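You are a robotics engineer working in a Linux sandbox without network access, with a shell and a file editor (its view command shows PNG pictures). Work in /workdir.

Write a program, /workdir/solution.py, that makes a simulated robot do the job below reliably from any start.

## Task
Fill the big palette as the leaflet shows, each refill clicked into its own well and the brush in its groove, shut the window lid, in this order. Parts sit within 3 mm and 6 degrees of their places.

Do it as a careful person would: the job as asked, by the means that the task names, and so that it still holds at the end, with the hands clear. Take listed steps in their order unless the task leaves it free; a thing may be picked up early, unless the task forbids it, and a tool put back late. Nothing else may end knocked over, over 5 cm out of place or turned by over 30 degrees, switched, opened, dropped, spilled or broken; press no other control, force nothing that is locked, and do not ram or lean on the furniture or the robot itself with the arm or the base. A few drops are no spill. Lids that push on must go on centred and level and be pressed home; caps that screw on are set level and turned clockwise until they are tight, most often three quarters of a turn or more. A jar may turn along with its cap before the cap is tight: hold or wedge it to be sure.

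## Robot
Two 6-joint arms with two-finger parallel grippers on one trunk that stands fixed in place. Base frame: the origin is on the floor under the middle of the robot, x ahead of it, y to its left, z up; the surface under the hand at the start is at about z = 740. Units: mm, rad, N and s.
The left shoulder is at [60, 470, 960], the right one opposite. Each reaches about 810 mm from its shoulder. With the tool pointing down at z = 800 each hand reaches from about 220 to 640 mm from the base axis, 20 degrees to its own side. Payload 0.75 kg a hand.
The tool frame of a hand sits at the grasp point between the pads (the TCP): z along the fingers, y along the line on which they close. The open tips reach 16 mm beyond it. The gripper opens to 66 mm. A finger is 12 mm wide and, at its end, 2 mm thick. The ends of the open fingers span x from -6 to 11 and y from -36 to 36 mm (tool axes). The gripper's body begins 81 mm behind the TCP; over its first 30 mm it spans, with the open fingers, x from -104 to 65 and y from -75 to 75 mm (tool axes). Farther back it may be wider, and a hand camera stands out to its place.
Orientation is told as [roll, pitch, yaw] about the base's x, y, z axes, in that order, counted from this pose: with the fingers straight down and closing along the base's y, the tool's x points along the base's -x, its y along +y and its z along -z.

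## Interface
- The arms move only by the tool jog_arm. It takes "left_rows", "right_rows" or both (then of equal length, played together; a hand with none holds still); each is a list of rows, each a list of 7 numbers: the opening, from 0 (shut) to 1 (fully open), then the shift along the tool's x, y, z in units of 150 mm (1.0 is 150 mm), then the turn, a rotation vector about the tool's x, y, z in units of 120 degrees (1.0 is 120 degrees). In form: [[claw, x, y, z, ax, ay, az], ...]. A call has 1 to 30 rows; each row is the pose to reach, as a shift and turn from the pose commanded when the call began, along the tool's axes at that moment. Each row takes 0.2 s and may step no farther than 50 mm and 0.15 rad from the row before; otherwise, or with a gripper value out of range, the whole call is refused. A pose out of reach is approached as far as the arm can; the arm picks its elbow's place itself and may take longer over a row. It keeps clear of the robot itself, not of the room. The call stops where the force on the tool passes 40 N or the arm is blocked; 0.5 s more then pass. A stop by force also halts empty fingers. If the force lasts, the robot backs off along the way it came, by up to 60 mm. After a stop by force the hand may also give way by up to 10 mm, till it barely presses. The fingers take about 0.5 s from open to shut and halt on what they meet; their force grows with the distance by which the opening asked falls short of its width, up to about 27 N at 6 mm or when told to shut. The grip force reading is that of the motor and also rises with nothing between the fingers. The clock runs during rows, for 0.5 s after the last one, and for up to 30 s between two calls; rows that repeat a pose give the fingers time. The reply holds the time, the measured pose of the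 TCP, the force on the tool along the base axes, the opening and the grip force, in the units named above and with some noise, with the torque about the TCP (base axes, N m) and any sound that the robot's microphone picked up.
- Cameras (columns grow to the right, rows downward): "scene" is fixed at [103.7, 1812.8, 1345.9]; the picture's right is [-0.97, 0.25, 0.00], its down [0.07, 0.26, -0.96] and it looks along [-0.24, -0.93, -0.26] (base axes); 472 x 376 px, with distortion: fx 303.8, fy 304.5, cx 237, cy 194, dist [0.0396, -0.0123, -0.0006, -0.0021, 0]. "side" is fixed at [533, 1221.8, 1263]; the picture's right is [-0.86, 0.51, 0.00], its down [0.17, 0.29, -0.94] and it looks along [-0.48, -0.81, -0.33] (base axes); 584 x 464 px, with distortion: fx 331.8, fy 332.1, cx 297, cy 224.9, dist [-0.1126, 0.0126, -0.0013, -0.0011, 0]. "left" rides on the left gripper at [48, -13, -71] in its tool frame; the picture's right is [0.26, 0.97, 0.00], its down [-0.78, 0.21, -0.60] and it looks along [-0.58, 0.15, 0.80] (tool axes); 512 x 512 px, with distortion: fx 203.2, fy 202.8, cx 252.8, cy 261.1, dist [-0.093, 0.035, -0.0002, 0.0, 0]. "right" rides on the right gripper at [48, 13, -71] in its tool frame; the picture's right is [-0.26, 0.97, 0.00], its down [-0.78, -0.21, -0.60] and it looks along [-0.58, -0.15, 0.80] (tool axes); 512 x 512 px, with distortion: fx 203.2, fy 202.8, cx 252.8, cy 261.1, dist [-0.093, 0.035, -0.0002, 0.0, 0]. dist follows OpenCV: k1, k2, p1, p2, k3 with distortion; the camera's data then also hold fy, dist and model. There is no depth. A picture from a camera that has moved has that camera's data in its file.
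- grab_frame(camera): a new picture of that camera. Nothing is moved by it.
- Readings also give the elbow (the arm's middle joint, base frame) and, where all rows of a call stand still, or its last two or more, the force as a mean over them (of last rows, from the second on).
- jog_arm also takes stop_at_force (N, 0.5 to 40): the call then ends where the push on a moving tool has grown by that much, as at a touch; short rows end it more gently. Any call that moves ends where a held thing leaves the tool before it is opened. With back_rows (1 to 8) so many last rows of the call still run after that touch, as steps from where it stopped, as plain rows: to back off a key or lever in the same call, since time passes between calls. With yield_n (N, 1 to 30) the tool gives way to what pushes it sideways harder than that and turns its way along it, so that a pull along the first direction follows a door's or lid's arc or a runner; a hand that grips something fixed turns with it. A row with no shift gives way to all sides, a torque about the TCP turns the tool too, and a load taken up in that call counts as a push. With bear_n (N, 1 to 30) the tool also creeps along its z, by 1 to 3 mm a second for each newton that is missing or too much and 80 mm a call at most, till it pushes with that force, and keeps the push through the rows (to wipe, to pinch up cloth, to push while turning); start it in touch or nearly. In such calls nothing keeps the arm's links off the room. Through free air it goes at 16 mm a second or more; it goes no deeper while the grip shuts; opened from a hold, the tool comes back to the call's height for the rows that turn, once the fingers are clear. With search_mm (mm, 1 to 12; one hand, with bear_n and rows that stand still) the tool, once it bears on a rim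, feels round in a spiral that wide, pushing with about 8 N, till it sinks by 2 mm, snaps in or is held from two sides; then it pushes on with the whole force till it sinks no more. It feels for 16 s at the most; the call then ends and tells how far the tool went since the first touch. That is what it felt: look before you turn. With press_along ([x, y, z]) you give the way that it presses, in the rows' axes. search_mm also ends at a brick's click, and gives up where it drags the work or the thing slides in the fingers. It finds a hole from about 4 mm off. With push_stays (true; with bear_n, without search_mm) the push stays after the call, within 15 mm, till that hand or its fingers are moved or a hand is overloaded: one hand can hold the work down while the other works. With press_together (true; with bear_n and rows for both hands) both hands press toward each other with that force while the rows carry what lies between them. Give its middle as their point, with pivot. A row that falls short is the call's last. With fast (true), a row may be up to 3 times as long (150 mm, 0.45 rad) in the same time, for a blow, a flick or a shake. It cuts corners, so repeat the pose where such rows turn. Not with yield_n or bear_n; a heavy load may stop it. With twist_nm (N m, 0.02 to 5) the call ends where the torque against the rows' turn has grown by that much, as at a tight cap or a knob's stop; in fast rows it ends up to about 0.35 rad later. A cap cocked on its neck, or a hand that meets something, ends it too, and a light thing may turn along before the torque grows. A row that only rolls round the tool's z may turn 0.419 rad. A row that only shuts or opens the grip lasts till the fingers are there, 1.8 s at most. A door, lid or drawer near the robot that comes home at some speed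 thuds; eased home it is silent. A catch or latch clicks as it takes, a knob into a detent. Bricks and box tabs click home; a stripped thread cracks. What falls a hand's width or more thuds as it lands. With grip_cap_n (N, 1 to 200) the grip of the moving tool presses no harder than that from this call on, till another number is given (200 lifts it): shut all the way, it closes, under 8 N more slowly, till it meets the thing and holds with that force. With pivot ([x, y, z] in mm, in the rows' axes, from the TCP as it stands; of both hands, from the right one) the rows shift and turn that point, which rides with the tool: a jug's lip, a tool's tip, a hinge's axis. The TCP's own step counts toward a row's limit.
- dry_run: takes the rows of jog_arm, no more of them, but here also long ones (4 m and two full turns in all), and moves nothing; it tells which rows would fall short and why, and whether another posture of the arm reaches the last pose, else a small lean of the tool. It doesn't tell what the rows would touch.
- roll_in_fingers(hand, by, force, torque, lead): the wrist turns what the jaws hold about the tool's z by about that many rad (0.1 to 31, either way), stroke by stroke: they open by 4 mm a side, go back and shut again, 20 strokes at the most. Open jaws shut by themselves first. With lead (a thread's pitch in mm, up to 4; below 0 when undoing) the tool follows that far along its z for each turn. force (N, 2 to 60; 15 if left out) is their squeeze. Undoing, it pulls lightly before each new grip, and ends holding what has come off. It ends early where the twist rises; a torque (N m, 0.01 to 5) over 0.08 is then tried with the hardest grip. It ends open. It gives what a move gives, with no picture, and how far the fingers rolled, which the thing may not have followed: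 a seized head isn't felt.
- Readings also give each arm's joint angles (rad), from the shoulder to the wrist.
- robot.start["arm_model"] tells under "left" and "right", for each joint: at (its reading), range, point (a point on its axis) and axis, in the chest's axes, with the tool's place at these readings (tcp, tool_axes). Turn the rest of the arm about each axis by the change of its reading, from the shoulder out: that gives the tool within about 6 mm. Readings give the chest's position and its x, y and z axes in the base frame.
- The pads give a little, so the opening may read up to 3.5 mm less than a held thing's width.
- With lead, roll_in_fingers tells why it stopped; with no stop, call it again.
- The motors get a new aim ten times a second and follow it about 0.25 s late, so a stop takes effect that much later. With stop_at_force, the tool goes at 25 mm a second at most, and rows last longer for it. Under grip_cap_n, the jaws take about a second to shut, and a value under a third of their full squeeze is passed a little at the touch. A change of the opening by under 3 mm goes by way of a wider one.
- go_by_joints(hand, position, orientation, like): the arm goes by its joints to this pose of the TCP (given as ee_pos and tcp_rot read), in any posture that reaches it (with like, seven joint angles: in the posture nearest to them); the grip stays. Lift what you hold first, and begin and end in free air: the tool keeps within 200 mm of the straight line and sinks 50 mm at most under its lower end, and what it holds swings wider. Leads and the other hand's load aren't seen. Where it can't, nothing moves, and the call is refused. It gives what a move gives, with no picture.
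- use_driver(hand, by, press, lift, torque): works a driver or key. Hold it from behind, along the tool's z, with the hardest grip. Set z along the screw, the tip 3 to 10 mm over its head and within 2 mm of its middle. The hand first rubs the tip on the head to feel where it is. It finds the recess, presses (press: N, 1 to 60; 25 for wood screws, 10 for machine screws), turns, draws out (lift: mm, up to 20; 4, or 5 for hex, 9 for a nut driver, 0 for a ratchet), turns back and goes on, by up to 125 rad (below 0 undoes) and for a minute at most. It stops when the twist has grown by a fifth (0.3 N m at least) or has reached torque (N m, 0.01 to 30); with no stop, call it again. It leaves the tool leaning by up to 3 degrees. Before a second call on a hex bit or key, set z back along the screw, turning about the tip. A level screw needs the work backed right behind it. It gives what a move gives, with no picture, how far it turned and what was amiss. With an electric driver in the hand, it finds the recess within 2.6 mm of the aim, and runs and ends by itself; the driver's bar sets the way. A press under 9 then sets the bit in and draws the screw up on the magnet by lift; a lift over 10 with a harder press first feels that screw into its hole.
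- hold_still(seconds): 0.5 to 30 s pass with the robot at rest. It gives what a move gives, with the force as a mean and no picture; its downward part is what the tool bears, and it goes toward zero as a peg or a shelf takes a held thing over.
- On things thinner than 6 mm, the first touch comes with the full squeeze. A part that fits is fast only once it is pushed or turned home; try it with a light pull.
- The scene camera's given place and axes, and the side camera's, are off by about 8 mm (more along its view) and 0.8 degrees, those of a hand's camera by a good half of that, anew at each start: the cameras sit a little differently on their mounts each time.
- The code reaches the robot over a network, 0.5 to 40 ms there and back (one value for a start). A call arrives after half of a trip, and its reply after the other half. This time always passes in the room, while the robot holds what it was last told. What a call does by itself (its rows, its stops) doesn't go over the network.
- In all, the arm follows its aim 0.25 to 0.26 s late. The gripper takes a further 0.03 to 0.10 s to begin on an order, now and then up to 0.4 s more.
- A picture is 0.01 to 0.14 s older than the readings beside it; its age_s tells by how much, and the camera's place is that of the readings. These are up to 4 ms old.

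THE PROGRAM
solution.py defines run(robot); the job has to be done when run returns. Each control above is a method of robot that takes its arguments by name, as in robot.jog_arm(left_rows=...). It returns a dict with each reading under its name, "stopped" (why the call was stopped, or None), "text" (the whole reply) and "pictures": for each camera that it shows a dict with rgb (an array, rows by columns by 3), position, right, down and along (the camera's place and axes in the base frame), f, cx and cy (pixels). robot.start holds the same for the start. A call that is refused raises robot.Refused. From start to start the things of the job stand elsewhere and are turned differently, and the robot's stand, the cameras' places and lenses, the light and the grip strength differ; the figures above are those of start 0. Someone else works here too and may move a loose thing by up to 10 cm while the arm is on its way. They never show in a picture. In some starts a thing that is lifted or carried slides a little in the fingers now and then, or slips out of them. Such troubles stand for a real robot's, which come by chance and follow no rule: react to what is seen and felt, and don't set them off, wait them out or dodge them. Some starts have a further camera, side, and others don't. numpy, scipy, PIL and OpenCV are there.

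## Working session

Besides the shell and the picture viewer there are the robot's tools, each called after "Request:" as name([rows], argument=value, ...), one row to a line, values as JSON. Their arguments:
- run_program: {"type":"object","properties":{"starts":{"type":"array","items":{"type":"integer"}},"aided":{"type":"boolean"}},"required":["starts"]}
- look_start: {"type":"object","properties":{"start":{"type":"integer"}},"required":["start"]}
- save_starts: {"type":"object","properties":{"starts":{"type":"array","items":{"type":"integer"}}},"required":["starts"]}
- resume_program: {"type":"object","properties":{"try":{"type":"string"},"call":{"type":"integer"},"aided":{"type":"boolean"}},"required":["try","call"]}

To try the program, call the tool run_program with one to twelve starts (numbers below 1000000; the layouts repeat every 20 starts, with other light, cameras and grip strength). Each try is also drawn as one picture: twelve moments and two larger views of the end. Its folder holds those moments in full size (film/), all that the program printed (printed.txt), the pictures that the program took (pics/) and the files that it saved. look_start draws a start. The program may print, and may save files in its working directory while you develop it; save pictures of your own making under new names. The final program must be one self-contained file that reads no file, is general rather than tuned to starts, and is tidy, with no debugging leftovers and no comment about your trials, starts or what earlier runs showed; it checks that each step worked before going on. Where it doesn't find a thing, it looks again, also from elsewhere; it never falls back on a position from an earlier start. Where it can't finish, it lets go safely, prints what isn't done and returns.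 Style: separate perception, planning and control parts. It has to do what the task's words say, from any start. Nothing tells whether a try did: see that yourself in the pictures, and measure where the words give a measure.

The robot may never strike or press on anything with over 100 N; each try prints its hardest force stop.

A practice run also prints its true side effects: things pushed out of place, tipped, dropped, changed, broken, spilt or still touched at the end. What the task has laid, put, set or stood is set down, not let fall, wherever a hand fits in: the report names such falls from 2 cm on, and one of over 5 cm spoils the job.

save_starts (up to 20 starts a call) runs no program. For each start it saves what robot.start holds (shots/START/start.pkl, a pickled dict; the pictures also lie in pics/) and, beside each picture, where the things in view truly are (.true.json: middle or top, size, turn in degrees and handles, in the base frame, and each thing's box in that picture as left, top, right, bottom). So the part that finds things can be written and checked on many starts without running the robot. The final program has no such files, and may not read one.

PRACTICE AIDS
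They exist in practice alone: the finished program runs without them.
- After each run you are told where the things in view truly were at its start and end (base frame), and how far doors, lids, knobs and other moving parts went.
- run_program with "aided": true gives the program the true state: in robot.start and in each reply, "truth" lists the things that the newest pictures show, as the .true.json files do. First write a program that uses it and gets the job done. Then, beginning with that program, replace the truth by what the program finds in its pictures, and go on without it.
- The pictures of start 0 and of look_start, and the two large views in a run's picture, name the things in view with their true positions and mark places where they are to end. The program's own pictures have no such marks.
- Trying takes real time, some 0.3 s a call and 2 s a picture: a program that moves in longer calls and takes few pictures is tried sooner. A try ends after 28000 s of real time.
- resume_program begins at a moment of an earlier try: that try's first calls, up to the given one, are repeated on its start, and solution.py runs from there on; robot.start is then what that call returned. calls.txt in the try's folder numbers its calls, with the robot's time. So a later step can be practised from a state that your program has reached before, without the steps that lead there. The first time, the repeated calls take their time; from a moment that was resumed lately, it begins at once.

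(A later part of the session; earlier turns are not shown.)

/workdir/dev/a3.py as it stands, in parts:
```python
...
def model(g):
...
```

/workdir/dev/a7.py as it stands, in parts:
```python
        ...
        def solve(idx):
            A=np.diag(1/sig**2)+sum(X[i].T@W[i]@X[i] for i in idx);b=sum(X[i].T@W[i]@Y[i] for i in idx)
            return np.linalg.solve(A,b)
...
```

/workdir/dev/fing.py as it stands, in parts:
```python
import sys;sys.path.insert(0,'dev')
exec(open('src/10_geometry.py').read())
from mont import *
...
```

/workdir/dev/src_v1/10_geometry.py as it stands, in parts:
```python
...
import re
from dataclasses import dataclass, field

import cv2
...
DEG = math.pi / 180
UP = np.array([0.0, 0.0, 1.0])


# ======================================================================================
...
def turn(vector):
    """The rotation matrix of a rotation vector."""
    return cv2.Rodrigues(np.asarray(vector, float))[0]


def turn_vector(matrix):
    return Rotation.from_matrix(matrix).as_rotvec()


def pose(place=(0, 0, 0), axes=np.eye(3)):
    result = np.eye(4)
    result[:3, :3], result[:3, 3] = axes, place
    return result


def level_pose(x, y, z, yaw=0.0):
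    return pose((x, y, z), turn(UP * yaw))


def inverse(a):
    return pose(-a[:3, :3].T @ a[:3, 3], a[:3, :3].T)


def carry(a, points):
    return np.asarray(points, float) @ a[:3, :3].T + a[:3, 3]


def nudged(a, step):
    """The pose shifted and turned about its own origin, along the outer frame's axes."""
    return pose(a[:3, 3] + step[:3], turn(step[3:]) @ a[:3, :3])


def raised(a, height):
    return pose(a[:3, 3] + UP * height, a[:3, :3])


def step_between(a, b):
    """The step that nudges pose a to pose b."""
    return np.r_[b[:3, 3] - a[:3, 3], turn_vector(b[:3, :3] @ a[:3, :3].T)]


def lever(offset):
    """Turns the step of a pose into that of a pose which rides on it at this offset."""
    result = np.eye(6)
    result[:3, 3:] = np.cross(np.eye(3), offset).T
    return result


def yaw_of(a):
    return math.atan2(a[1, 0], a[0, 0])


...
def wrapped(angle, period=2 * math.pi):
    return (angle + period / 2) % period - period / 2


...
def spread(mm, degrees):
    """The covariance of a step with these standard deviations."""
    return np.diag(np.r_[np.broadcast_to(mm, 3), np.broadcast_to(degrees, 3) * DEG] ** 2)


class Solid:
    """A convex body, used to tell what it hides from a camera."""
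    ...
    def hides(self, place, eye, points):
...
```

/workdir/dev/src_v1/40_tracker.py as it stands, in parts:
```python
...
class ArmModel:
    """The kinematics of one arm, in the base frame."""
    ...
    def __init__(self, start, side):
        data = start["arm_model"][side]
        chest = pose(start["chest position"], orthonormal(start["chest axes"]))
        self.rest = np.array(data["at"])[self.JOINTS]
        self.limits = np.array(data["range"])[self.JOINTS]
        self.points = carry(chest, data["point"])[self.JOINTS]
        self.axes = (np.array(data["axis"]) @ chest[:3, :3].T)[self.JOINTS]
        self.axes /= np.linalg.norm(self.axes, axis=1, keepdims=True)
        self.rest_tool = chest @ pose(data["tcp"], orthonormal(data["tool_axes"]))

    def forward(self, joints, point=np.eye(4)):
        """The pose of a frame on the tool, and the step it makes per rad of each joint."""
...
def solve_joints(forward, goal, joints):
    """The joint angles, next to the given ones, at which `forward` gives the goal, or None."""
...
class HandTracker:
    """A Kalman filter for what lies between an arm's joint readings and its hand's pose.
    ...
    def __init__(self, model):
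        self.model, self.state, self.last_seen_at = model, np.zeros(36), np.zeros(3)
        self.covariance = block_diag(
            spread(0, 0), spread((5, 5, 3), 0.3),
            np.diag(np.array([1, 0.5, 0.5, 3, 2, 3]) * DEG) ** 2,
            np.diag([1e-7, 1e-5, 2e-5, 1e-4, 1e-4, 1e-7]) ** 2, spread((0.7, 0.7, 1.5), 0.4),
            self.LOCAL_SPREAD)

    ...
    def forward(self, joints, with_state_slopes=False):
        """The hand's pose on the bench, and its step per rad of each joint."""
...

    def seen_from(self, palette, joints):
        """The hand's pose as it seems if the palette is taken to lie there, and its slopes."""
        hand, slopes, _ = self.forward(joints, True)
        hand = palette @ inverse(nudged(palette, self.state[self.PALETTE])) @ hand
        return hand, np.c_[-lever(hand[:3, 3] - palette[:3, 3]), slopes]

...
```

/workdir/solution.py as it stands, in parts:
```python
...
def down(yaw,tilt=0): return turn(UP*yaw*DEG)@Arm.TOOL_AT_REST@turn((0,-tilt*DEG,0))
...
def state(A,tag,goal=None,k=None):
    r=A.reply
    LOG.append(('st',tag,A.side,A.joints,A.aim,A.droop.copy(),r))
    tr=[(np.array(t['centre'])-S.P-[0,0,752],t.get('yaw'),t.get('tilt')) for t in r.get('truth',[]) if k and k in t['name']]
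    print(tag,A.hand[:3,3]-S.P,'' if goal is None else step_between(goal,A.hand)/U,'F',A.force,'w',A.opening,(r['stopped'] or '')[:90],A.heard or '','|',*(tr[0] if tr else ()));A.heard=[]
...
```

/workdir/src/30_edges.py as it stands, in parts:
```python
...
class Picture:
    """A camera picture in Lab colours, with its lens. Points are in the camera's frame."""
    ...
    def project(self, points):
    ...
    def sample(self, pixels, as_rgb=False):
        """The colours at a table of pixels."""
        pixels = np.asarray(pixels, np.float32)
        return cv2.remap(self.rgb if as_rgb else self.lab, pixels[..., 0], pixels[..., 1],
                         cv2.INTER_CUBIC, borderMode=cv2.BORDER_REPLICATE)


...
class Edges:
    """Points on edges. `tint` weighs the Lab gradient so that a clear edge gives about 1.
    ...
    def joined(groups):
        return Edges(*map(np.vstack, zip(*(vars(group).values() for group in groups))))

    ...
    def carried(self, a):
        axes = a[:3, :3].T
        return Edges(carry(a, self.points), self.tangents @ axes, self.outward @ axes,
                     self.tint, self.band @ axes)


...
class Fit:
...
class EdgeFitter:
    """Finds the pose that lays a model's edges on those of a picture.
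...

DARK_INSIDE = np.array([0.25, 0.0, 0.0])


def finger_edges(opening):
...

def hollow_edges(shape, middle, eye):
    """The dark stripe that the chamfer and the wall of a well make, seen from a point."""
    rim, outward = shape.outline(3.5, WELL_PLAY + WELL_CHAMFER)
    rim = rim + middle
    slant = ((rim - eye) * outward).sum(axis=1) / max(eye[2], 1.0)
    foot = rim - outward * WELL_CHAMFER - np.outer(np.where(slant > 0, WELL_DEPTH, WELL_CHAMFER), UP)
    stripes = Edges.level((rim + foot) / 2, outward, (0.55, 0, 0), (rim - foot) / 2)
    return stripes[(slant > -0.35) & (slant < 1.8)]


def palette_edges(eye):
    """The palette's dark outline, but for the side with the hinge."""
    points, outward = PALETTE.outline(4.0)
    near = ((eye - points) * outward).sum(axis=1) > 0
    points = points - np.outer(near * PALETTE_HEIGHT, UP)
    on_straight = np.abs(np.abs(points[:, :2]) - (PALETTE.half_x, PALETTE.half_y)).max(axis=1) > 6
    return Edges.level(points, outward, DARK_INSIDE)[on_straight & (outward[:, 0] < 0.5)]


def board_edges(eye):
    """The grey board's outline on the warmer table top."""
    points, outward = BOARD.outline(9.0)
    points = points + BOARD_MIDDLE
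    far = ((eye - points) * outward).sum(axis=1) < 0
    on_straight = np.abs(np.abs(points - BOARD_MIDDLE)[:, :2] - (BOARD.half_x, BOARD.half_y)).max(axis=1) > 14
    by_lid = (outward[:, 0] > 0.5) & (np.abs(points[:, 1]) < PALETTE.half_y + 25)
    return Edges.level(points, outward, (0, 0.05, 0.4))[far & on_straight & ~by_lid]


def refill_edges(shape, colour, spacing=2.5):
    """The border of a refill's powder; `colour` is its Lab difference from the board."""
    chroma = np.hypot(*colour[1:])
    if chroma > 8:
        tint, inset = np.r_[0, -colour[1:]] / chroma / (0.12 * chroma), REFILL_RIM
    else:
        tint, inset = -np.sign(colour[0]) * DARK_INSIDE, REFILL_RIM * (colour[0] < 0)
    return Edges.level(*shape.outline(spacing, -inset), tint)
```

View /workdir/v/a.png

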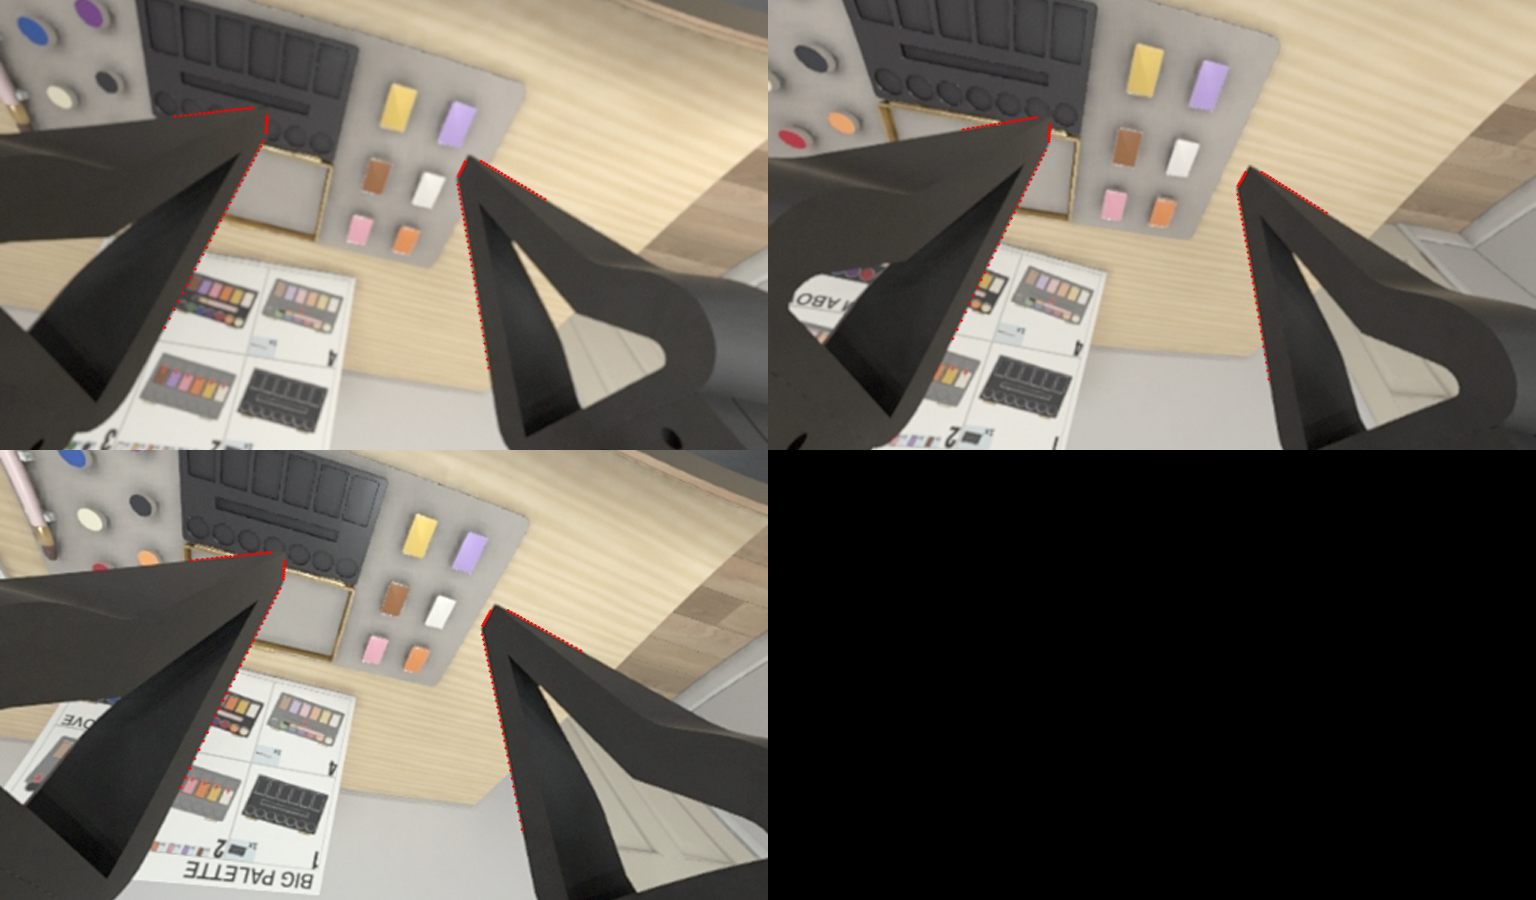

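```bash
cd /workdir; python - <<'E'
p='src/10_geometry.py';s=open(p).read()
s=s.replace("from dataclasses import dataclass, field\n","from dataclasses import dataclass, replace\nfrom itertools import product\n")
s=s.replace('''def inverse(a):''','''def hand_pose(place, yaw, tilt=0.0):
    """A hand that points down. It closes along y at yaw 0, and a tilt lowers its camera."""
    return pose(place, turn(UP * yaw) @ TOOL_AT_REST @ turn((0, -tilt, 0)))


def inverse(a):''')
s=s.replace('''UP = np.array([0.0, 0.0, 1.0])
''','''UP = np.array([0.0, 0.0, 1.0])
TOOL_AT_REST = np.diag([-1.0, 1.0, -1.0])
''')
open(p,'w').write(s)
E
cat > src/20_parts.py <<'E'


# ======================================================================================
# The shapes of the product and of the gripper.
#
# The bench's frame is the base frame, raised to the top of the palette. The palette's frame
# lies in the middle of its top face, with x toward the hinge. A part's frame lies in the
# middle of its top, with x along it (to the bristles). A hand's frame has the tool's axes and
# its origin between the fingertips.
# ======================================================================================

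@dataclass(frozen=True)
class Shape:
    name: str
    half_x: float
    half_y: float
    height: float
    is_round: bool = False

    def outline(self, spacing, grow=0.0):
        return outline(self.half_x + grow, self.half_y + grow, self.is_round, spacing)

    def distance(self, points):
        """How far points lie outside the outline, seen from above."""
        if self.is_round:
            return np.linalg.norm(points[:, :2], axis=1) - self.half_x
        beyond = np.abs(points[:, :2]) - (self.half_x, self.half_y)
        return np.linalg.norm(np.maximum(beyond, 0), axis=1) + np.minimum(beyond.max(axis=1), 0)

    def solid(self, margin):
        rim = outline(self.half_x, self.half_y, self.is_round, 7.0, corner=0.0)[0]
        return Solid(np.vstack([rim, rim - UP * self.height]), margin)


OBLONG = Shape("highlighter", 24.6, 14.1, 8.0)
ROUND = Shape("eyeshadow", 13.0, 13.0, 8.0, is_round=True)
BRUSH = Shape("brush", 70.0, 6.0, 12.0)
PART_SOLIDS = {shape: shape.solid(1.2) for shape in (OBLONG, ROUND, BRUSH)}
REFILL_RIM = 0.8
FERRULE_FROM, HANDLE_TAPER, BUTT_RADIUS = 35.0, 7.0, 4.0

PALETTE = Shape("palette", 67.4, 111.2, 8.0)
PALETTE_CORNERS = np.array([(1, 1, 0), (-1, 1, 0), (-1, -1, 0), (1, -1, 0)]) * (67.4, 111.2, 0)
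WELL_DEPTH, WELL_CHAMFER, WELL_PLAY = 2.5, 1.0, 0.3
WELLS = ([(OBLONG, np.array([-36.0, (2.5 - i) * 34.7, 0.0])) for i in range(6)]
         + [(ROUND, np.array([46.3, (3 - i) * 30.5, 0.0])) for i in range(7)])
GROOVE = Shape("groove", 6.2, 71.1, 2.5)
GROOVE_MIDDLE = np.array([10.8, 0.0, 0.0])
HINGE = np.array([70.0, 0.0, 2.0])
BENCH_HEIGHT = 756.0

TIPS_IN_TOOL = pose((3.8, 0.0, 16.7))
TIPS_TO_WRIST = 217.0
FULL_OPENING = 66.0
FINGER_EDGES = (((3.4, 0.1, 0.15), (-4.9, -0.04, -0.15), 0.15, 8),
                ((-4.9, -0.04, -0.15), (-25.85, 5.8, -57.75), 0.04, 30),
                ((10.4, 13.96, -27.75), (5.1, 2.8, -1.75), 0.06, 20))
FINGER_PARTS = ([(x, y, 0) for x in (-5, 5) for y in (0, 2)]
                + [(x, y, -70) for x in (-30, 21) for y in (7, 32)],
                [(x, y, z) for x in (-26, 28) for y in (6, 31) for z in (-54, -100)])
FINGER_SOLIDS = {side: [Solid(np.multiply(part, (1, side, 1)), 1.5) for part in FINGER_PARTS]
                 for side in (-1, 1)}
E
python - <<'E'
p='/workdir/src/30_edges.py';s=open(p).read()
i=s.index('def hollow_edges');s=s[:i]+'''def hollow_edges(shape, middle, eye):
    """The dark stripe that the chamfer and the wall of a well make, seen from a point."""
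    rim, outward = shape.outline(3.5, WELL_PLAY + WELL_CHAMFER)
    rim = rim + middle
    slant = ((rim - eye) * outward).sum(axis=1) / max(eye[2], 1.0)
    depth = np.where(slant > 0, WELL_DEPTH + 0.5, WELL_CHAMFER)
    foot = rim - outward * WELL_CHAMFER - np.outer(depth, UP)
    stripes = Edges.level((rim + foot) / 2, outward, (0.5, 0, 0), (rim - foot) / 2)
    return stripes[(slant > -0.35) & (slant < 1.8)]


def palette_outline_edges(eye):
    """The palette's dark outline, but for the side with the hinge."""
    points, outward = PALETTE.outline(4.0)
    near = ((eye - points) * outward).sum(axis=1) > 0
    points = points - np.outer(near * PALETTE.height, UP)
    on_straight = np.abs(np.abs(points[:, :2]) - PALETTE_CORNERS[0, :2]).max(axis=1) > 6
    return Edges.level(points, outward, DARK_INSIDE)[on_straight & (outward[:, 0] < 0.5)]


def refill_edges(shape, colour, spacing=2.5):
    """The border between a refill's powder, of this Lab colour, and its white rim."""
    chroma = np.hypot(*colour[1:])
    if chroma > 8:
        tint, inset = np.r_[0, -colour[1:]] / chroma / (0.12 * chroma), REFILL_RIM
    elif colour[0] < BOARD_LIGHTNESS:
        tint, inset = DARK_INSIDE, REFILL_RIM
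    else:
        tint, inset = -DARK_INSIDE, 0.0
    return Edges.level(*shape.outline(spacing, -inset), tint)


def brush_edges(eye):
    """The flanks and the butt of the pink handle, and the seam where the gold ferrule begins."""
    along, radius, pink_inside = np.array([1.0, 0, 0]), BRUSH.half_y, (-0.1, -0.5, 0)
    facing = (eye + UP * radius) * (0, 1, 1)
    grazing = math.acos(min(radius / np.linalg.norm(facing), 1.0))
    facing /= np.linalg.norm(facing)

    def ring(x, size, angles):
        radial = np.outer(np.cos(angles), facing) + np.outer(np.sin(angles), np.cross(along, facing))
        return np.outer(x, along) + radial * size - UP * radius, radial

    def group(points, tangents, outward, tint):
        return Edges(*np.broadcast_arrays(points, tangents, outward, np.array(tint, float), 0.0))

    flank = np.arange(HANDLE_TAPER + 3 - BRUSH.half_x, FERRULE_FROM - 2, 3.0)
    points, radial = ring(np.tile(flank, 2), radius, np.repeat((-grazing, grazing), len(flank)))
    groups = [group(points, along, radial, pink_inside)]
    arc = np.linspace(-0.8, 0.8, 9)
    points, radial = ring(np.full(9, FERRULE_FROM), radius, arc)
    groups.append(group(points, np.cross(along, radial), along, (0, 0, 0.25)))
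    points, radial = ring(np.full(9, -BRUSH.half_x), BUTT_RADIUS,
                          arc + math.pi * (eye[0] < -BRUSH.half_x))
    return Edges.joined(groups + [group(points, np.cross(along, radial), -along, pink_inside)])
'''
s=s.replace('''DARK_INSIDE = np.array([0.25, 0.0, 0.0])''','''DARK_INSIDE = np.array([0.25, 0.0, 0.0])
BOARD_GREY, BOARD_LIGHTNESS = 0.55, 58.0''')
open(p,'w').write(s)
p='/workdir/src/40_tracker.py';s=open(p).read()
s=s.replace("spread((5, 5, 3), 0.3)","spread((40, 40, 6), (0.3, 0.3, 4))")
s=s.replace('''    def seen_from(''','''    def seen_from(''')
open(p,'w').write(s)
E
cat > src/50_find.py <<'E'


# ======================================================================================
# Perception: the palette, the loose parts and the leaflet.
# ======================================================================================

@dataclass(eq=False)
class Part:
    """A refill or the brush. `seat` is where it belongs, in the palette's frame."""
    shape: Shape
    place: np.ndarray
    colour: np.ndarray
    seat: np.ndarray = None
    is_seated: bool = False


@dataclass
class View:
    """A picture from a hand's camera, with the hand's pose. Points are in the bench's frame."""
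    picture: Picture
    mount: np.ndarray
    opening: float
    hand: np.ndarray

    @property
    def camera(self):
        return self.hand @ self.mount

    @property
    def eye(self):
        return self.camera[:3, 3]

    def shows(self, points, parts=()):
        """Which points lie in the picture, and behind neither the fingers nor these parts."""
        solids = [(solid, self.hand @ pose((0, side * self.opening / 2, 0)))
                  for side in (-1, 1) for solid in FINGER_SOLIDS[side]]
        shown, eye = self.picture.shows(carry(inverse(self.camera), points)), self.eye
        for solid, place in solids + [(PART_SOLIDS[part.shape], part.place) for part in parts]:
            shown &= ~solid.hides(place, eye, points)
        return shown

    def colours(self, points, as_rgb=False):
        pixels = self.picture.project(carry(inverse(self.camera), points))
        return self.picture.sample(pixels[None], as_rgb)[0]

    def median_colour(self, points, as_rgb=False):
        shown = points[self.shows(points)]
        return np.median(self.colours(shown, as_rgb), axis=0) if len(shown) else np.full(3, np.nan)

    def on_level(self, rays, height):
        """Where rays of the camera meet a level plane."""
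        rays = rays @ self.camera[:3, :3].T
        return self.eye + rays * (height - self.eye[2]) / np.minimum(rays[:, 2:], -0.05)


def fit_mount(picture, mount_as_told, opening):
    """The camera's pose on the hand, from the outline of the open fingers."""
    edges, fit = finger_edges(opening), Fit(mount_as_told, None)
    for degrees in (0.45, 0.3):
        fit = EdgeFitter(picture, np.eye(4), True).fit(lambda _: edges, fit.place,
                                                       spread((4, 4, 6), degrees))
    return fit


def fit_hand(view, palette, prior, seated=(), held=()):
    """The hand's pose, from the edges of the palette and of the refills seated in it."""
    refills = [part for part in seated if part.shape is not BRUSH]
    hollows = [(shape, middle) for shape, middle in WELLS + [(GROOVE, GROOVE_MIDDLE)]
               if all(np.linalg.norm(part.seat[:2, 3] - middle[:2]) > 5 for part in seated)]

    def edges_at(hand):
        moved = replace(view, hand=hand)
        eye = carry(inverse(palette), moved.eye)
        edges = Edges.joined([palette_outline_edges(eye)]
                             + [hollow_edges(*hollow, eye) for hollow in hollows]).carried(palette)
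        groups = [edges[moved.shows(edges.points, [*seated, *held])]]
        for part in refills:
            edges = refill_edges(part.shape, part.colour, 3.5).carried(palette @ part.seat)
            groups.append(edges[moved.shows(edges.points, held)])
        edges = Edges.joined(groups)
        pixels_per_mm = view.picture.focus[0] * eye[2] / ((edges.points - moved.eye) ** 2).sum(axis=1)
        return edges[pixels_per_mm > 0.3]

    return EdgeFitter(view.picture, view.mount, True).fit(edges_at, prior.place, prior.covariance)


def fit_part(view, part, covariance):
    """A part's pose, beginning at where it is thought to be."""
    def edges_at(place):
        edges = (brush_edges(carry(inverse(place), view.eye)) if part.shape is BRUSH
                 else refill_edges(part.shape, part.colour))
        return edges[view.shows(carry(place, edges.points))]

    return EdgeFitter(view.picture, view.camera, False).fit(edges_at, part.place, covariance)


def board_colour(view, palette):
    """The RGB colour of the grey board on both sides of the palette."""
    points, outward = PALETTE.outline(4.0, 16.0)
    beside = points[np.abs(outward[:, 1]) > 0.5] - UP * PALETTE.height
    return view.median_colour(carry(palette, beside), as_rgb=True)


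def powder_points(shape):
    rim = shape.outline(6.0)[0]
    return np.vstack([rim * 0.25, rim * 0.55])


def colour_gap(a, b):
    return np.linalg.norm((a - b) * (0.5, 1, 1), axis=-1)


def dark_quadrilaterals(picture, least_area, least_thickness):
    """The corners of dark four-sided patches, as rays in anticlockwise order, from each corner."""
    value = cv2.GaussianBlur(picture.rgb.max(axis=2), (0, 0), 0.6)
    kernel, scale = np.ones((least_thickness,) * 2, np.uint8), picture.focus[0]
    for level in np.percentile(value, 90) * np.arange(0.2, 0.75, 0.05):
        mask = cv2.morphologyEx((value < level).astype(np.uint8), cv2.MORPH_OPEN, kernel)
        for contour in cv2.findContours(mask, cv2.RETR_LIST, cv2.CHAIN_APPROX_NONE)[0]:
            is_cut = contour.min() == 0 or (contour.max(axis=0) >= picture.size - 1).any()
            if is_cut or len(contour) < 2 * math.sqrt(least_area):
                continue
            hull = cv2.convexHull((picture.rays(contour)[:, :2] * scale).astype(np.float32))
            if len(hull) < 4 or cv2.contourArea(hull) < least_area:
                continue
            corners = cv2.approxPolyN(hull, 4).reshape(-1, 2)
            if cv2.contourArea(hull) > 0.9 * cv2.contourArea(corners):
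                order = -1 if cv2.contourArea(corners, oriented=True) > 0 else 1
                rays = np.c_[corners[::order] / scale, np.ones(4)]
                yield from (np.roll(rays, first, axis=0) for first in range(4))


def find_palette(view, seated=()):
    """The palette's rough pose, and a fit of the hand's pose to it with its prior; or None."""
    options = []
    for rays in dark_quadrilaterals(view.picture, 1500, 5):
        corners = view.on_level(rays, 0.0)
        along = corners[0] - corners[1] + corners[3] - corners[2]
        palette = level_pose(*corners.mean(axis=0), math.atan2(along[1], along[0]))
        misfit = np.abs(carry(palette, PALETTE_CORNERS) - corners).max()
        if misfit < 30:
            options.append((misfit, palette, rays))
    results = []
    for _, palette, rays in sorted(options, key=lambda option: option[0])[:8]:
        _, vector, place = cv2.solvePnP(PALETTE_CORNERS, np.ascontiguousarray(rays[:, :2]),
                                        np.eye(3), None, flags=cv2.SOLVEPNP_IPPE)
        hand = palette @ inverse(pose(place[:, 0], turn(vector))) @ inverse(view.mount)
        arm = lever(hand[:3, 3] - palette[:3, 3])
        doubt = arm @ spread((3, 3, 6), (2, 2, 0.7)) @ arm.T
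        prior = Fit(fit_hand(view, palette, Fit(hand, doubt), seated).place, doubt)
        results.append((palette, prior, fit_hand(view, palette, prior, seated)))
    results = [result for result in results if result[2].share > 0.5 and result[2].found > 150]
    return max(results, key=lambda result: result[2].found, default=None)


def patches(view, mask, least_area, grow):
    """The level rectangles round the patches of a mask: pose, length and width."""
    count, labels, stats, _ = cv2.connectedComponentsWithStats(mask.astype(np.uint8), connectivity=4)
    for label in range(1, count):
        if least_area <= stats[label, cv2.CC_STAT_AREA] <= 20000:
            patch = cv2.dilate((labels == label).astype(np.uint8), None, iterations=grow)
            contour = cv2.findContours(patch, cv2.RETR_EXTERNAL, cv2.CHAIN_APPROX_NONE)[0][0]
            points = view.on_level(view.picture.rays(contour), 3.0)
            middle, sides, degrees = cv2.minAreaRect(points[:, :2].astype(np.float32))
            yaw = (degrees + 90 * (sides[1] > sides[0])) * DEG
            yield level_pose(*middle, 3.0, yaw), max(sides), min(sides)


def rough_spread(view, place):
    """How far off a pose may be that was found on a level plane of guessed height."""
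    ray = place[:3, 3] - view.eye
    along = np.r_[ray / ray[2] * 6.0, 0, 0, 0]
    return spread(1.5, (2, 2, 4)) + np.outer(along, along)


def has_white_rim(view, part):
    """Tells a dark refill from an empty well."""
    rings = [view.colours(carry(part.place, part.shape.outline(2.5, grow)[0]))[:, 0]
             for grow in (-1.0, -0.4, 0.2)]
    rings = [ring[:min(map(len, rings))] for ring in rings]
    return np.median(np.max(rings, axis=0)) > part.colour[0] + 14


def find_refills(view):
    """The refills that show whole in a view."""
    smooth = cv2.GaussianBlur(view.picture.lab, (0, 0), 1.0)
    slope = np.sqrt(sum((change ** 2).sum(axis=2) for change in np.gradient(smooth, axis=(0, 1))))
    found = []
    for level, shape in product((1.2, 2.2, 3.5), (OBLONG, ROUND)):
        for place, length, width in patches(view, slope < level, 25, 2):
            is_known = any(np.linalg.norm((part.place - place)[:2, 3]) < 12 for part in found)
            if is_known or max(abs(length - 2 * shape.half_x), abs(width - 2 * shape.half_y)) > 9:
                continue
            part = Part(shape, place, view.median_colour(carry(place, powder_points(shape))))
            if np.isnan(part.colour).any():
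                continue
            fit = fit_part(view, part, rough_spread(view, place))
            part.place = fit.place
            if fit.found > 0.7 * len(shape.outline(2.5, -REFILL_RIM)[0]) and (
                    colour_gap(part.colour, (30, 0, 0)) > 15 or has_white_rim(view, part)):
                found.append(part)
    return found


def find_brush(view):
    """The brush, if its handle shows whole in a view."""
    light, red, yellow = cv2.split(cv2.GaussianBlur(view.picture.lab, (0, 0), 1.0))
    handle, fits = BRUSH.half_x + FERRULE_FROM, []
    for level in (3.5, 5.0, 7.0):
        is_pink = (light > 0.9 * BOARD_LIGHTNESS) & (red > level) & (yellow < red)
        for place, length, width in patches(view, is_pink, 100, 0):
            if abs(length - handle) < 15 and abs(width - 2 * BRUSH.half_y) < 8:
                for yaw in (0, math.pi):
                    guess = place @ level_pose(0, 0, 0, yaw) @ pose((BRUSH.half_x - handle / 2, 0, 6))
                    fits.append(fit_part(view, Part(BRUSH, guess, None), rough_spread(view, place)))
    fit = max(fits, key=lambda fit: fit.found, default=None)
    return Part(BRUSH, fit.place, None) if fit and fit.found > 55 else None
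E
cat > src/70_arm.py <<'E'


# ======================================================================================
# Control: one arm with its camera. Goals are poses of the hand in the bench's frame.
# ======================================================================================

class Trouble(Exception):
    """A step did not work."""


class Lag:
    """Learns how far from their aims the soft joints come to rest.

    A joint sags, and trails by its friction; both grow with the load on the shoulder."""

    def __init__(self):
        self.weights = np.ravel([(-1, 6, -2, -5, 1, 3), (0, 6, -2, 0, 2, 0),
                                 (3, 11.5, 7, 3, 2, 3), (0, 2.5, 0, 0, 0, 0)]) * 1e-3
        self.covariance = np.diag(np.ravel([(2, 5, 5, 8, 4, 6), (0.5, 2, 2, 1, 1, 1),
                                            (1, 2.5, 2, 1, 1, 1), (0.3, 1, 1, 0.3, 0.3, 0.3)]) * 1e-3) ** 2

    @staticmethod
    def features(load, headings):
        return np.hstack([np.eye(6), load * np.eye(6), -np.diag(headings), -load * np.diag(headings)])

    def expect(self, load, headings):
        return self.features(load, headings) @ self.weights

    def doubt(self, angle):
        self.covariance[:6, :6] += np.eye(6) * angle ** 2

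    def learn(self, load, headings, travel, lag, slopes):
        features, to_joints = self.features(load, headings), np.linalg.inv(slopes)
        has_slid = travel * headings > 0.004
        noise = (np.diag(np.where(has_slid, 0.002, self.weights[12:18] + 0.002) ** 2)
                 + to_joints @ spread(0.8, 0.15) @ to_joints.T)
        self.doubt(0.0007)
        gain = np.linalg.solve(features @ self.covariance @ features.T + noise,
                               features @ self.covariance).T
        self.weights = self.weights + gain @ (lag - features @ self.weights)
        self.covariance -= gain @ features @ self.covariance


class Arm:
    STIFFNESS = np.array([43.0, 265.0, 227.0, 10.0, 37.0, 10.4]) * 1e3
    ROW_MM, ROW_RAD, MOST_ROWS = 150.0, 120 * DEG, 30

    def __init__(self, robot, side):
        self.robot, self.side = robot, side
        self.model = ArmModel(robot.start, side)
        self.tracker, self.lag, self.heard = HandTracker(self.model), Lag(), []
        self.take(robot.start)
        self.aim, self.claw = self.joints, 1.0
        first = robot.start["pictures"][side]
        self.gain = np.full(3, 0.7 * 255 / np.percentile(first["rgb"], 80))
        self.mount = inverse(self.model.rest_tool @ TIPS_IN_TOOL) @ Picture(first, 1).camera_as_read
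        self.is_calibrated = False

    def take(self, reply):
        """Take in the readings of a reply."""
        self.heard += [word for line in reply["text"].splitlines() if line.startswith("heard:")
                       for word in re.findall("[a-z]+", line[6:])]
        self.opening = reply[f"{self.side}_grip_width"]
        coarse = np.array(reply[f"{self.side}_joint angles"])[ArmModel.JOINTS]
        axes = Rotation.from_euler("xyz", reply[f"{self.side}_tcp_rot"]).as_matrix()
        tool = pose(reply[f"{self.side}_ee_pos"], axes @ TOOL_AT_REST)
        fine = solve_joints(self.model.forward, tool, coarse)
        self.joints = coarse if fine is None else fine

    @property
    def hand(self):
        return self.tracker.forward(self.joints)[0]

    def load(self, joints):
        return (-self.model.forward(joints, HandTracker.HAND_WEIGHT)[1][2, 1] - 450) / 100

    def view(self):
        data = self.robot.grab_frame(camera=self.side)["pictures"][self.side]
        return View(Picture(data, self.gain), self.mount, self.opening, self.hand)

    def play(self, aims, **options):
        """Send joint aims as rows; tell if all of them were run."""
        aims = [self.aim] + list(aims)
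        tools = [self.model.forward(aim)[0] for aim in aims]
        rows = []
        for index in range(1, len(aims)):
            step = step_between(tools[index - 1], tools[index])
            count = math.ceil(max(np.linalg.norm(step[:3]) / 42, np.linalg.norm(step[3:]) / 0.135, 1))
            rows += list(np.linspace(aims[index - 1], aims[index], count + 1)[1:])
        return all(self.send(rows[first:first + self.MOST_ROWS], options)
                   for first in range(0, len(rows), self.MOST_ROWS))

    def send(self, aims, options):
        back = inverse(self.model.forward(self.aim)[0])
        steps = [back @ self.model.forward(aim)[0] for aim in aims]
        rows = [[float(value) for value in (self.claw, *step[:3, 3] / self.ROW_MM,
                                            *turn_vector(step[:3, :3]) / self.ROW_RAD)]
                for step in steps]
        reply = self.robot.jog_arm(**{f"{self.side}_rows": rows}, **options)
        self.take(reply)
        self.aim = self.joints if reply["stopped"] else aims[-1]
        return not reply["stopped"]

    def path(self, goals, stride):
        """Joint angles along straight lines through the goals; the wrist rolls the way it can."""
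        place, joints, path = self.hand, self.joints, []
        for goal in goals:
            last = self.tracker.posture(goal)
            if last is None:
                raise Trouble(f"the {self.side} arm does not reach there")
            roll = (last - joints)[0] - (last - joints)[5]
            step = step_between(place, nudged(goal, np.r_[0, 0, 0, -roll * UP]))
            count = math.ceil(max(np.linalg.norm(step[:3]) / stride,
                                  (np.linalg.norm(step[3:]) + abs(roll)) / 0.11, 1e-6))
            for share in np.arange(1, count + 1) / count:
                between = nudged(nudged(place, step * share), np.r_[0, 0, 0, share * roll * UP])
                guess = joints + (last - joints) / (count * (1 - share) + 1)
                solved = solve_joints(self.tracker.forward, between, guess)
                joints = guess if solved is None else solved
                path.append(joints)
            place = goal
        return path

    def follow(self, path, free=True, **options):
        """Run along joint angles, leading each joint by its lag."""
        first, headings, aims = self.joints, np.zeros(6), []
        for before, joints in zip([first] + path, path):
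            headings = np.clip(headings + (joints - before) / 0.002, -1, 1)
            aims.append(joints - self.lag.expect(self.load(joints), headings))
        if not self.play(aims + aims[-1:], **options):
            return False
        load, slopes = self.load(self.joints), self.model.forward(self.joints)[1]
        if np.linalg.norm(slopes[:3] @ (self.joints - path[-1])) > 16:
            self.aim = self.joints - self.lag.expect(load, headings)
            self.lag.doubt(0.01)
            return False
        if free:
            self.lag.learn(load, headings, self.joints - first, self.joints - self.aim, slopes)
        return True

    def move(self, *goals, stride=25.0, **options):
        if not self.follow(self.path(goals, stride), **options):
            raise Trouble(f"the {self.side} arm was held up on its way")

    def settle(self, goal, tolerance=(0.6, 0.6, 1.0), tries=8):
        """Correct the hand's place until it is that near the goal; tell if it got there."""
        scale = np.r_[tolerance, np.full(3, 1.2 * DEG)]
        for _ in range(tries):
            hand, slopes = self.tracker.forward(self.joints)
            miss, slopes = step_between(hand, goal) / scale, slopes / scale[:, None]
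            if np.abs(miss).max() < 1:
                return True
            self.follow([self.joints + fewest_joints(slopes, miss)])
        return np.abs(step_between(self.hand, goal) / scale).max() < 1

    def push(self, goal, force):
        """Aim so that the hand, resting on something, bears down on it above the goal."""
        goal = raised(goal, self.hand[2, 3] - goal[2, 3])
        joints = self.path([goal], 50.0)[-1]
        bend = self.tracker.forward(joints)[1][2] * -force / self.STIFFNESS
        headings = np.clip((joints - self.joints) / 0.002 + bend / 0.004, -1, 1)
        aim = joints + bend - self.lag.expect(self.load(joints), headings)
        return self.play([(self.aim + aim) / 2, aim])

    def grip(self, opening, **options):
        self.claw = float(np.clip(opening / FULL_OPENING, 0, 1))
        self.play([self.aim] * 2, **options)


def fewest_joints(slopes, miss, jitter=0.002):
    """The joint step with the least expected miss, given that each joint that moves jitters."""
    best = (np.inf, None)
    for mask in range(1, 64):
        used = (mask >> np.arange(6)) & 1 > 0
        step = np.zeros(6)
        step[used] = np.linalg.lstsq(slopes[:, used], miss, rcond=None)[0]
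        cost = ((slopes @ step - miss) ** 2).sum() + 0.5 * ((slopes[:, used] * jitter) ** 2).sum()
        best = min(best, (cost, step), key=lambda option: option[0])
    return best[1]
E
python - <<'E'
p='/workdir/src/40_tracker.py';s=open(p).read()
s=s.replace('''    def seen_from(''','''    def posture(self, goal):
        """The joint angles, with the elbow up, that bring the hand to a goal, or None."""
        wrist = carry(goal, (0, 0, -TIPS_TO_WRIST)) - self.model.shoulder
        waist = math.atan2(wrist[1], wrist[0])
        roll = wrapped(waist - math.atan2(-goal[0, 1], goal[1, 1]))
        joints = solve_joints(self.forward, goal, np.array([waist, 0.5, 1.4, 0.0, 1.2, roll]))
        if joints is not None:
            joints[5] = wrapped(joints[5])
            if (np.clip(joints, *(self.model.limits + (0.05, -0.05)).T) == joints).all():
                return joints
        return None

    def seen_from(''')
s=s.replace('''        self.rest_tool = ''','''        self.shoulder = self.points[1] - UP * BENCH_HEIGHT
        self.rest_tool = ''')
open(p,'w').write(s)
E
cat > src/60_plan.py <<'E'


# ======================================================================================
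# Planning: where to look from, and which hand takes a part in which way.
# ======================================================================================

EASY_REACH, LONGEST_REACH, NEAREST_TO_TRUNK = 500.0, 570.0, 240.0


def wrist_of(hand):
    return carry(hand, (0, 0, -TIPS_TO_WRIST))


def viewpoint(shoulder, x, y, height, tilt=0.0):
    """A hand with its camera facing ahead, drawn sideways toward its shoulder as far as needed."""
    hand = hand_pose((max(x, NEAREST_TO_TRUNK + 20 + TIPS_TO_WRIST * math.sin(tilt)), y, height), 0, tilt)
    while np.linalg.norm(wrist_of(hand) - shoulder) > EASY_REACH + 30:
        toward = (shoulder - wrist_of(hand)) * (0.3, 1, 0)
        hand = pose(hand[:3, 3] + 10 * toward / np.linalg.norm(toward), hand[:3, :3])
    return hand


def view_down_on(shoulder, target, height):
    """A viewpoint from which the target shows clear of the fingers."""
    return viewpoint(shoulder, target[0] + 33 - 0.12 * height, target[1], height)


def parking(shoulder):
    return hand_pose((shoulder[0] + 320, shoulder[1], 270), 0)
E
cat > dev/y0.py <<'E'
import pickle,time
np.set_printoptions(precision=1, suppress=True, linewidth=200)
U=np.array([1,1,1,DEG,DEG,DEG])
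LOG=[]
class Spy:
    def __init__(s,r): s.r=r;s.start=r.start;s.Refused=r.Refused;s.last=r.start
    def __getattr__(s,n):
        def f(**k):
            d=getattr(s.r,n)(**k)
            if n=='grab_frame': s.pic=d['pictures'][k['camera']]
            else: s.last=d;LOG.append(('call',n,k,{a:b for a,b in d.items() if a!='pictures'}))
            if d['stopped']: print('STOP',d.get('t'),d['stopped'])
            return d
        return f
E
cat > dev/y1.py <<'E'
def keep(tag,A,v,pal): LOG.append(('view',tag,A.side,A.robot.pic,A.gain.copy(),v.mount,v.opening,v.hand,pal))
def locate(A,pal):
    tg=(330,-100) if pal is None else pal[:2,3]
    for dx,dy,h in ((0,0,230),(70,0,260),(-30,0,280)):
        A.move(view_down_on(A.model.shoulder,(tg[0]+dx,tg[1]+dy),h));v=A.view()
        m=fit_mount(v.picture,A.mount,66.);v.mount=m.place;keep('pal',A,v,pal)
        t=time.time();r=find_palette(v);print(A.side,'mount',m.found,'pal',r and (r[2].found,r[2].sought,r[0][:2,3],round(yaw_of(r[0])/DEG,1)),round(time.time()-t,1))
        if r and m.share>.92:
            A.mount=m.place;pal=r[0] if pal is None else pal;T=pal@inverse(r[0])
            prior,fit=[replace(f,place=T@f.place,covariance=block_diag(T[:3,:3],T[:3,:3])@f.covariance@block_diag(T[:3,:3],T[:3,:3]).T) for f in r[1:]]
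            A.tracker.expect(A.joints,pal);pal=A.tracker.learn(A.joints,pal,prior,fit);v.hand=A.hand
            A.gain=A.gain*BOARD_GREY/board_colour(v,pal);print(' gain',A.gain.round(2).tolist(),A.tracker.state[6:12]/U)
            return pal
def look(A,pal,tag):
    v=A.view();prior=A.tracker.expect(A.joints,pal);fit=fit_hand(v,pal,prior)
    if fit.share>.4 and fit.found>25: A.tracker.learn(A.joints,pal,prior,fit)
    v.hand=A.hand;keep(tag,A,v,pal);print(tag,fit.found,fit.sought,step_between(prior.place,fit.place)/U);return v
def run(robot):
  try:
    robot=Spy(robot);R,L=Arm(robot,'right'),Arm(robot,'left')
    L.move(parking(L.model.shoulder),stride=40);pal=locate(R,None)
    for x,y in((10,-200),(120,-200)):
        R.move(view_down_on(R.model.shoulder,carry(pal,(x,y,0)),140));look(R,pal,'side')
    R.move(hand_pose(carry(pal,(70,-270,35)),0));look(R,pal,'brush')
    for x,y,z,t in((150,-90,80,30),(150,-20,110,25)):
        R.move(viewpoint(R.model.shoulder,*carry(pal,(x,y,z)),t*DEG));look(R,pal,'leaf')
    R.move(parking(R.model.shoulder),stride=40);locate(L,pal)
    for x,y in((10,190),(120,190)):
        L.move(view_down_on(L.model.shoulder,carry(pal,(x,y,0)),140));look(L,pal,'side')
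  finally: pickle.dump(LOG,open('log.pkl','wb'))
E
cat src/*.py dev/y0.py dev/y1.py > solution.py; cat > dev/b6.py <<'E'
from lib import *
for s in (4,5,8,10,11,17,19):
    st=pickle.load(open(f'shots/{s}/start.pkl','rb'))
    class Rb: start=st
    for h in('left','right'):
        A=Arm(Rb,h);v=View(Picture(st['pictures'][h],A.gain),A.mount,66,A.hand);v.mount=fit_mount(v.picture,A.mount,66).place
        t=time.time();r=find_palette(v);print(s,h,r and (r[2].found,r[2].sought,r[0][:2,3],round(yaw_of(r[0])/DEG,1)),round(time.time()-t,1))
    print(A.path([parking(A.model.shoulder),hand_pose((300,-60,50),1.57),hand_pose((375,-330,50),3.14)],40)[::14])
E
python dev/b6.py 2>&1 | cut -c1-150
```

```text
4 left (420, 594, array([ 313.34, -106.36]), -0.5) 3.3
4 right None 0.1
[array([ 0.28, -0.06,  1.62,  0.  ,  1.59,  0.28]), array([ 0.86,  0.29,  1.81, -0.  ,  1.05, -0.29]), array([ 0.68,  0.31,  2.01, -0.  ,  0.82, -1.94
5 left (454, 594, array([348.35, -71.2 ]), 1.8) 3.3
5 right (513, 571, array([354.86, -89.34]), 0.4) 2.1
[array([ 0.62,  0.03,  1.6 , -0.  ,  1.53,  0.62]), array([ 0.67,  0.09,  1.92, -0.  ,  1.13, -0.17]), array([ 0.81,  0.38,  1.89, -0.  ,  0.87, -1.49
8 left (410, 562, array([ 299.05, -137.99]), 3.9) 3.0
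8 right (540, 602, array([ 297.88, -167.58]), 0.5) 1.6
[array([ 0.42, -0.19,  1.6 , -0.  ,  1.74,  0.41]), array([ 0.8 ,  0.22,  1.86, -0.  ,  1.07, -0.25]), array([ 0.73,  0.33,  1.97, -0.  ,  0.83, -1.79
10 left None 0.1
10 right (494, 616, array([302.12, -79.99]), -1.9) 3.1
[array([ 0.78,  0.  ,  1.43, -0.  ,  1.73,  0.78]), array([ 0.6 ,  0.03,  1.94, -0.  ,  1.17, -0.14]), array([ 0.85,  0.41,  1.85, -0.  ,  0.89, -1.35
11 left (456, 595, array([322.34, -67.12]), -0.2) 3.2
11 right None 0.0
[array([ 0.53, -0.02,  1.7 , -0.  ,  1.48,  0.52]), array([ 0.74,  0.15,  1.9 , -0.  ,  1.1 , -0.21]), array([ 0.77,  0.36,  1.93, -0.  ,  0.85, -1.64
17 left None 0.1
17 right (487, 559, array([ 387.77, -127.62]), 1.3) 3.0
[array([ 0.44, -0.03,  1.63, -0.  ,  1.56,  0.43]), array([ 0.8 ,  0.22,  1.86, -0.  ,  1.07, -0.25]), array([ 0.73,  0.33,  1.97, -0.  ,  0.83, -1.79
19 left None 0.1
19 right (523, 570, array([365.98, -59.39]), 1.3) 2.2
[array([ 0.58, -0.03,  1.5 , -0.  ,  1.69,  0.58]), array([ 0.74,  0.15,  1.9 , -0.  ,  1.1 , -0.21]), array([ 0.77,  0.36,  1.94, -0.  ,  0.85, -1.64
```

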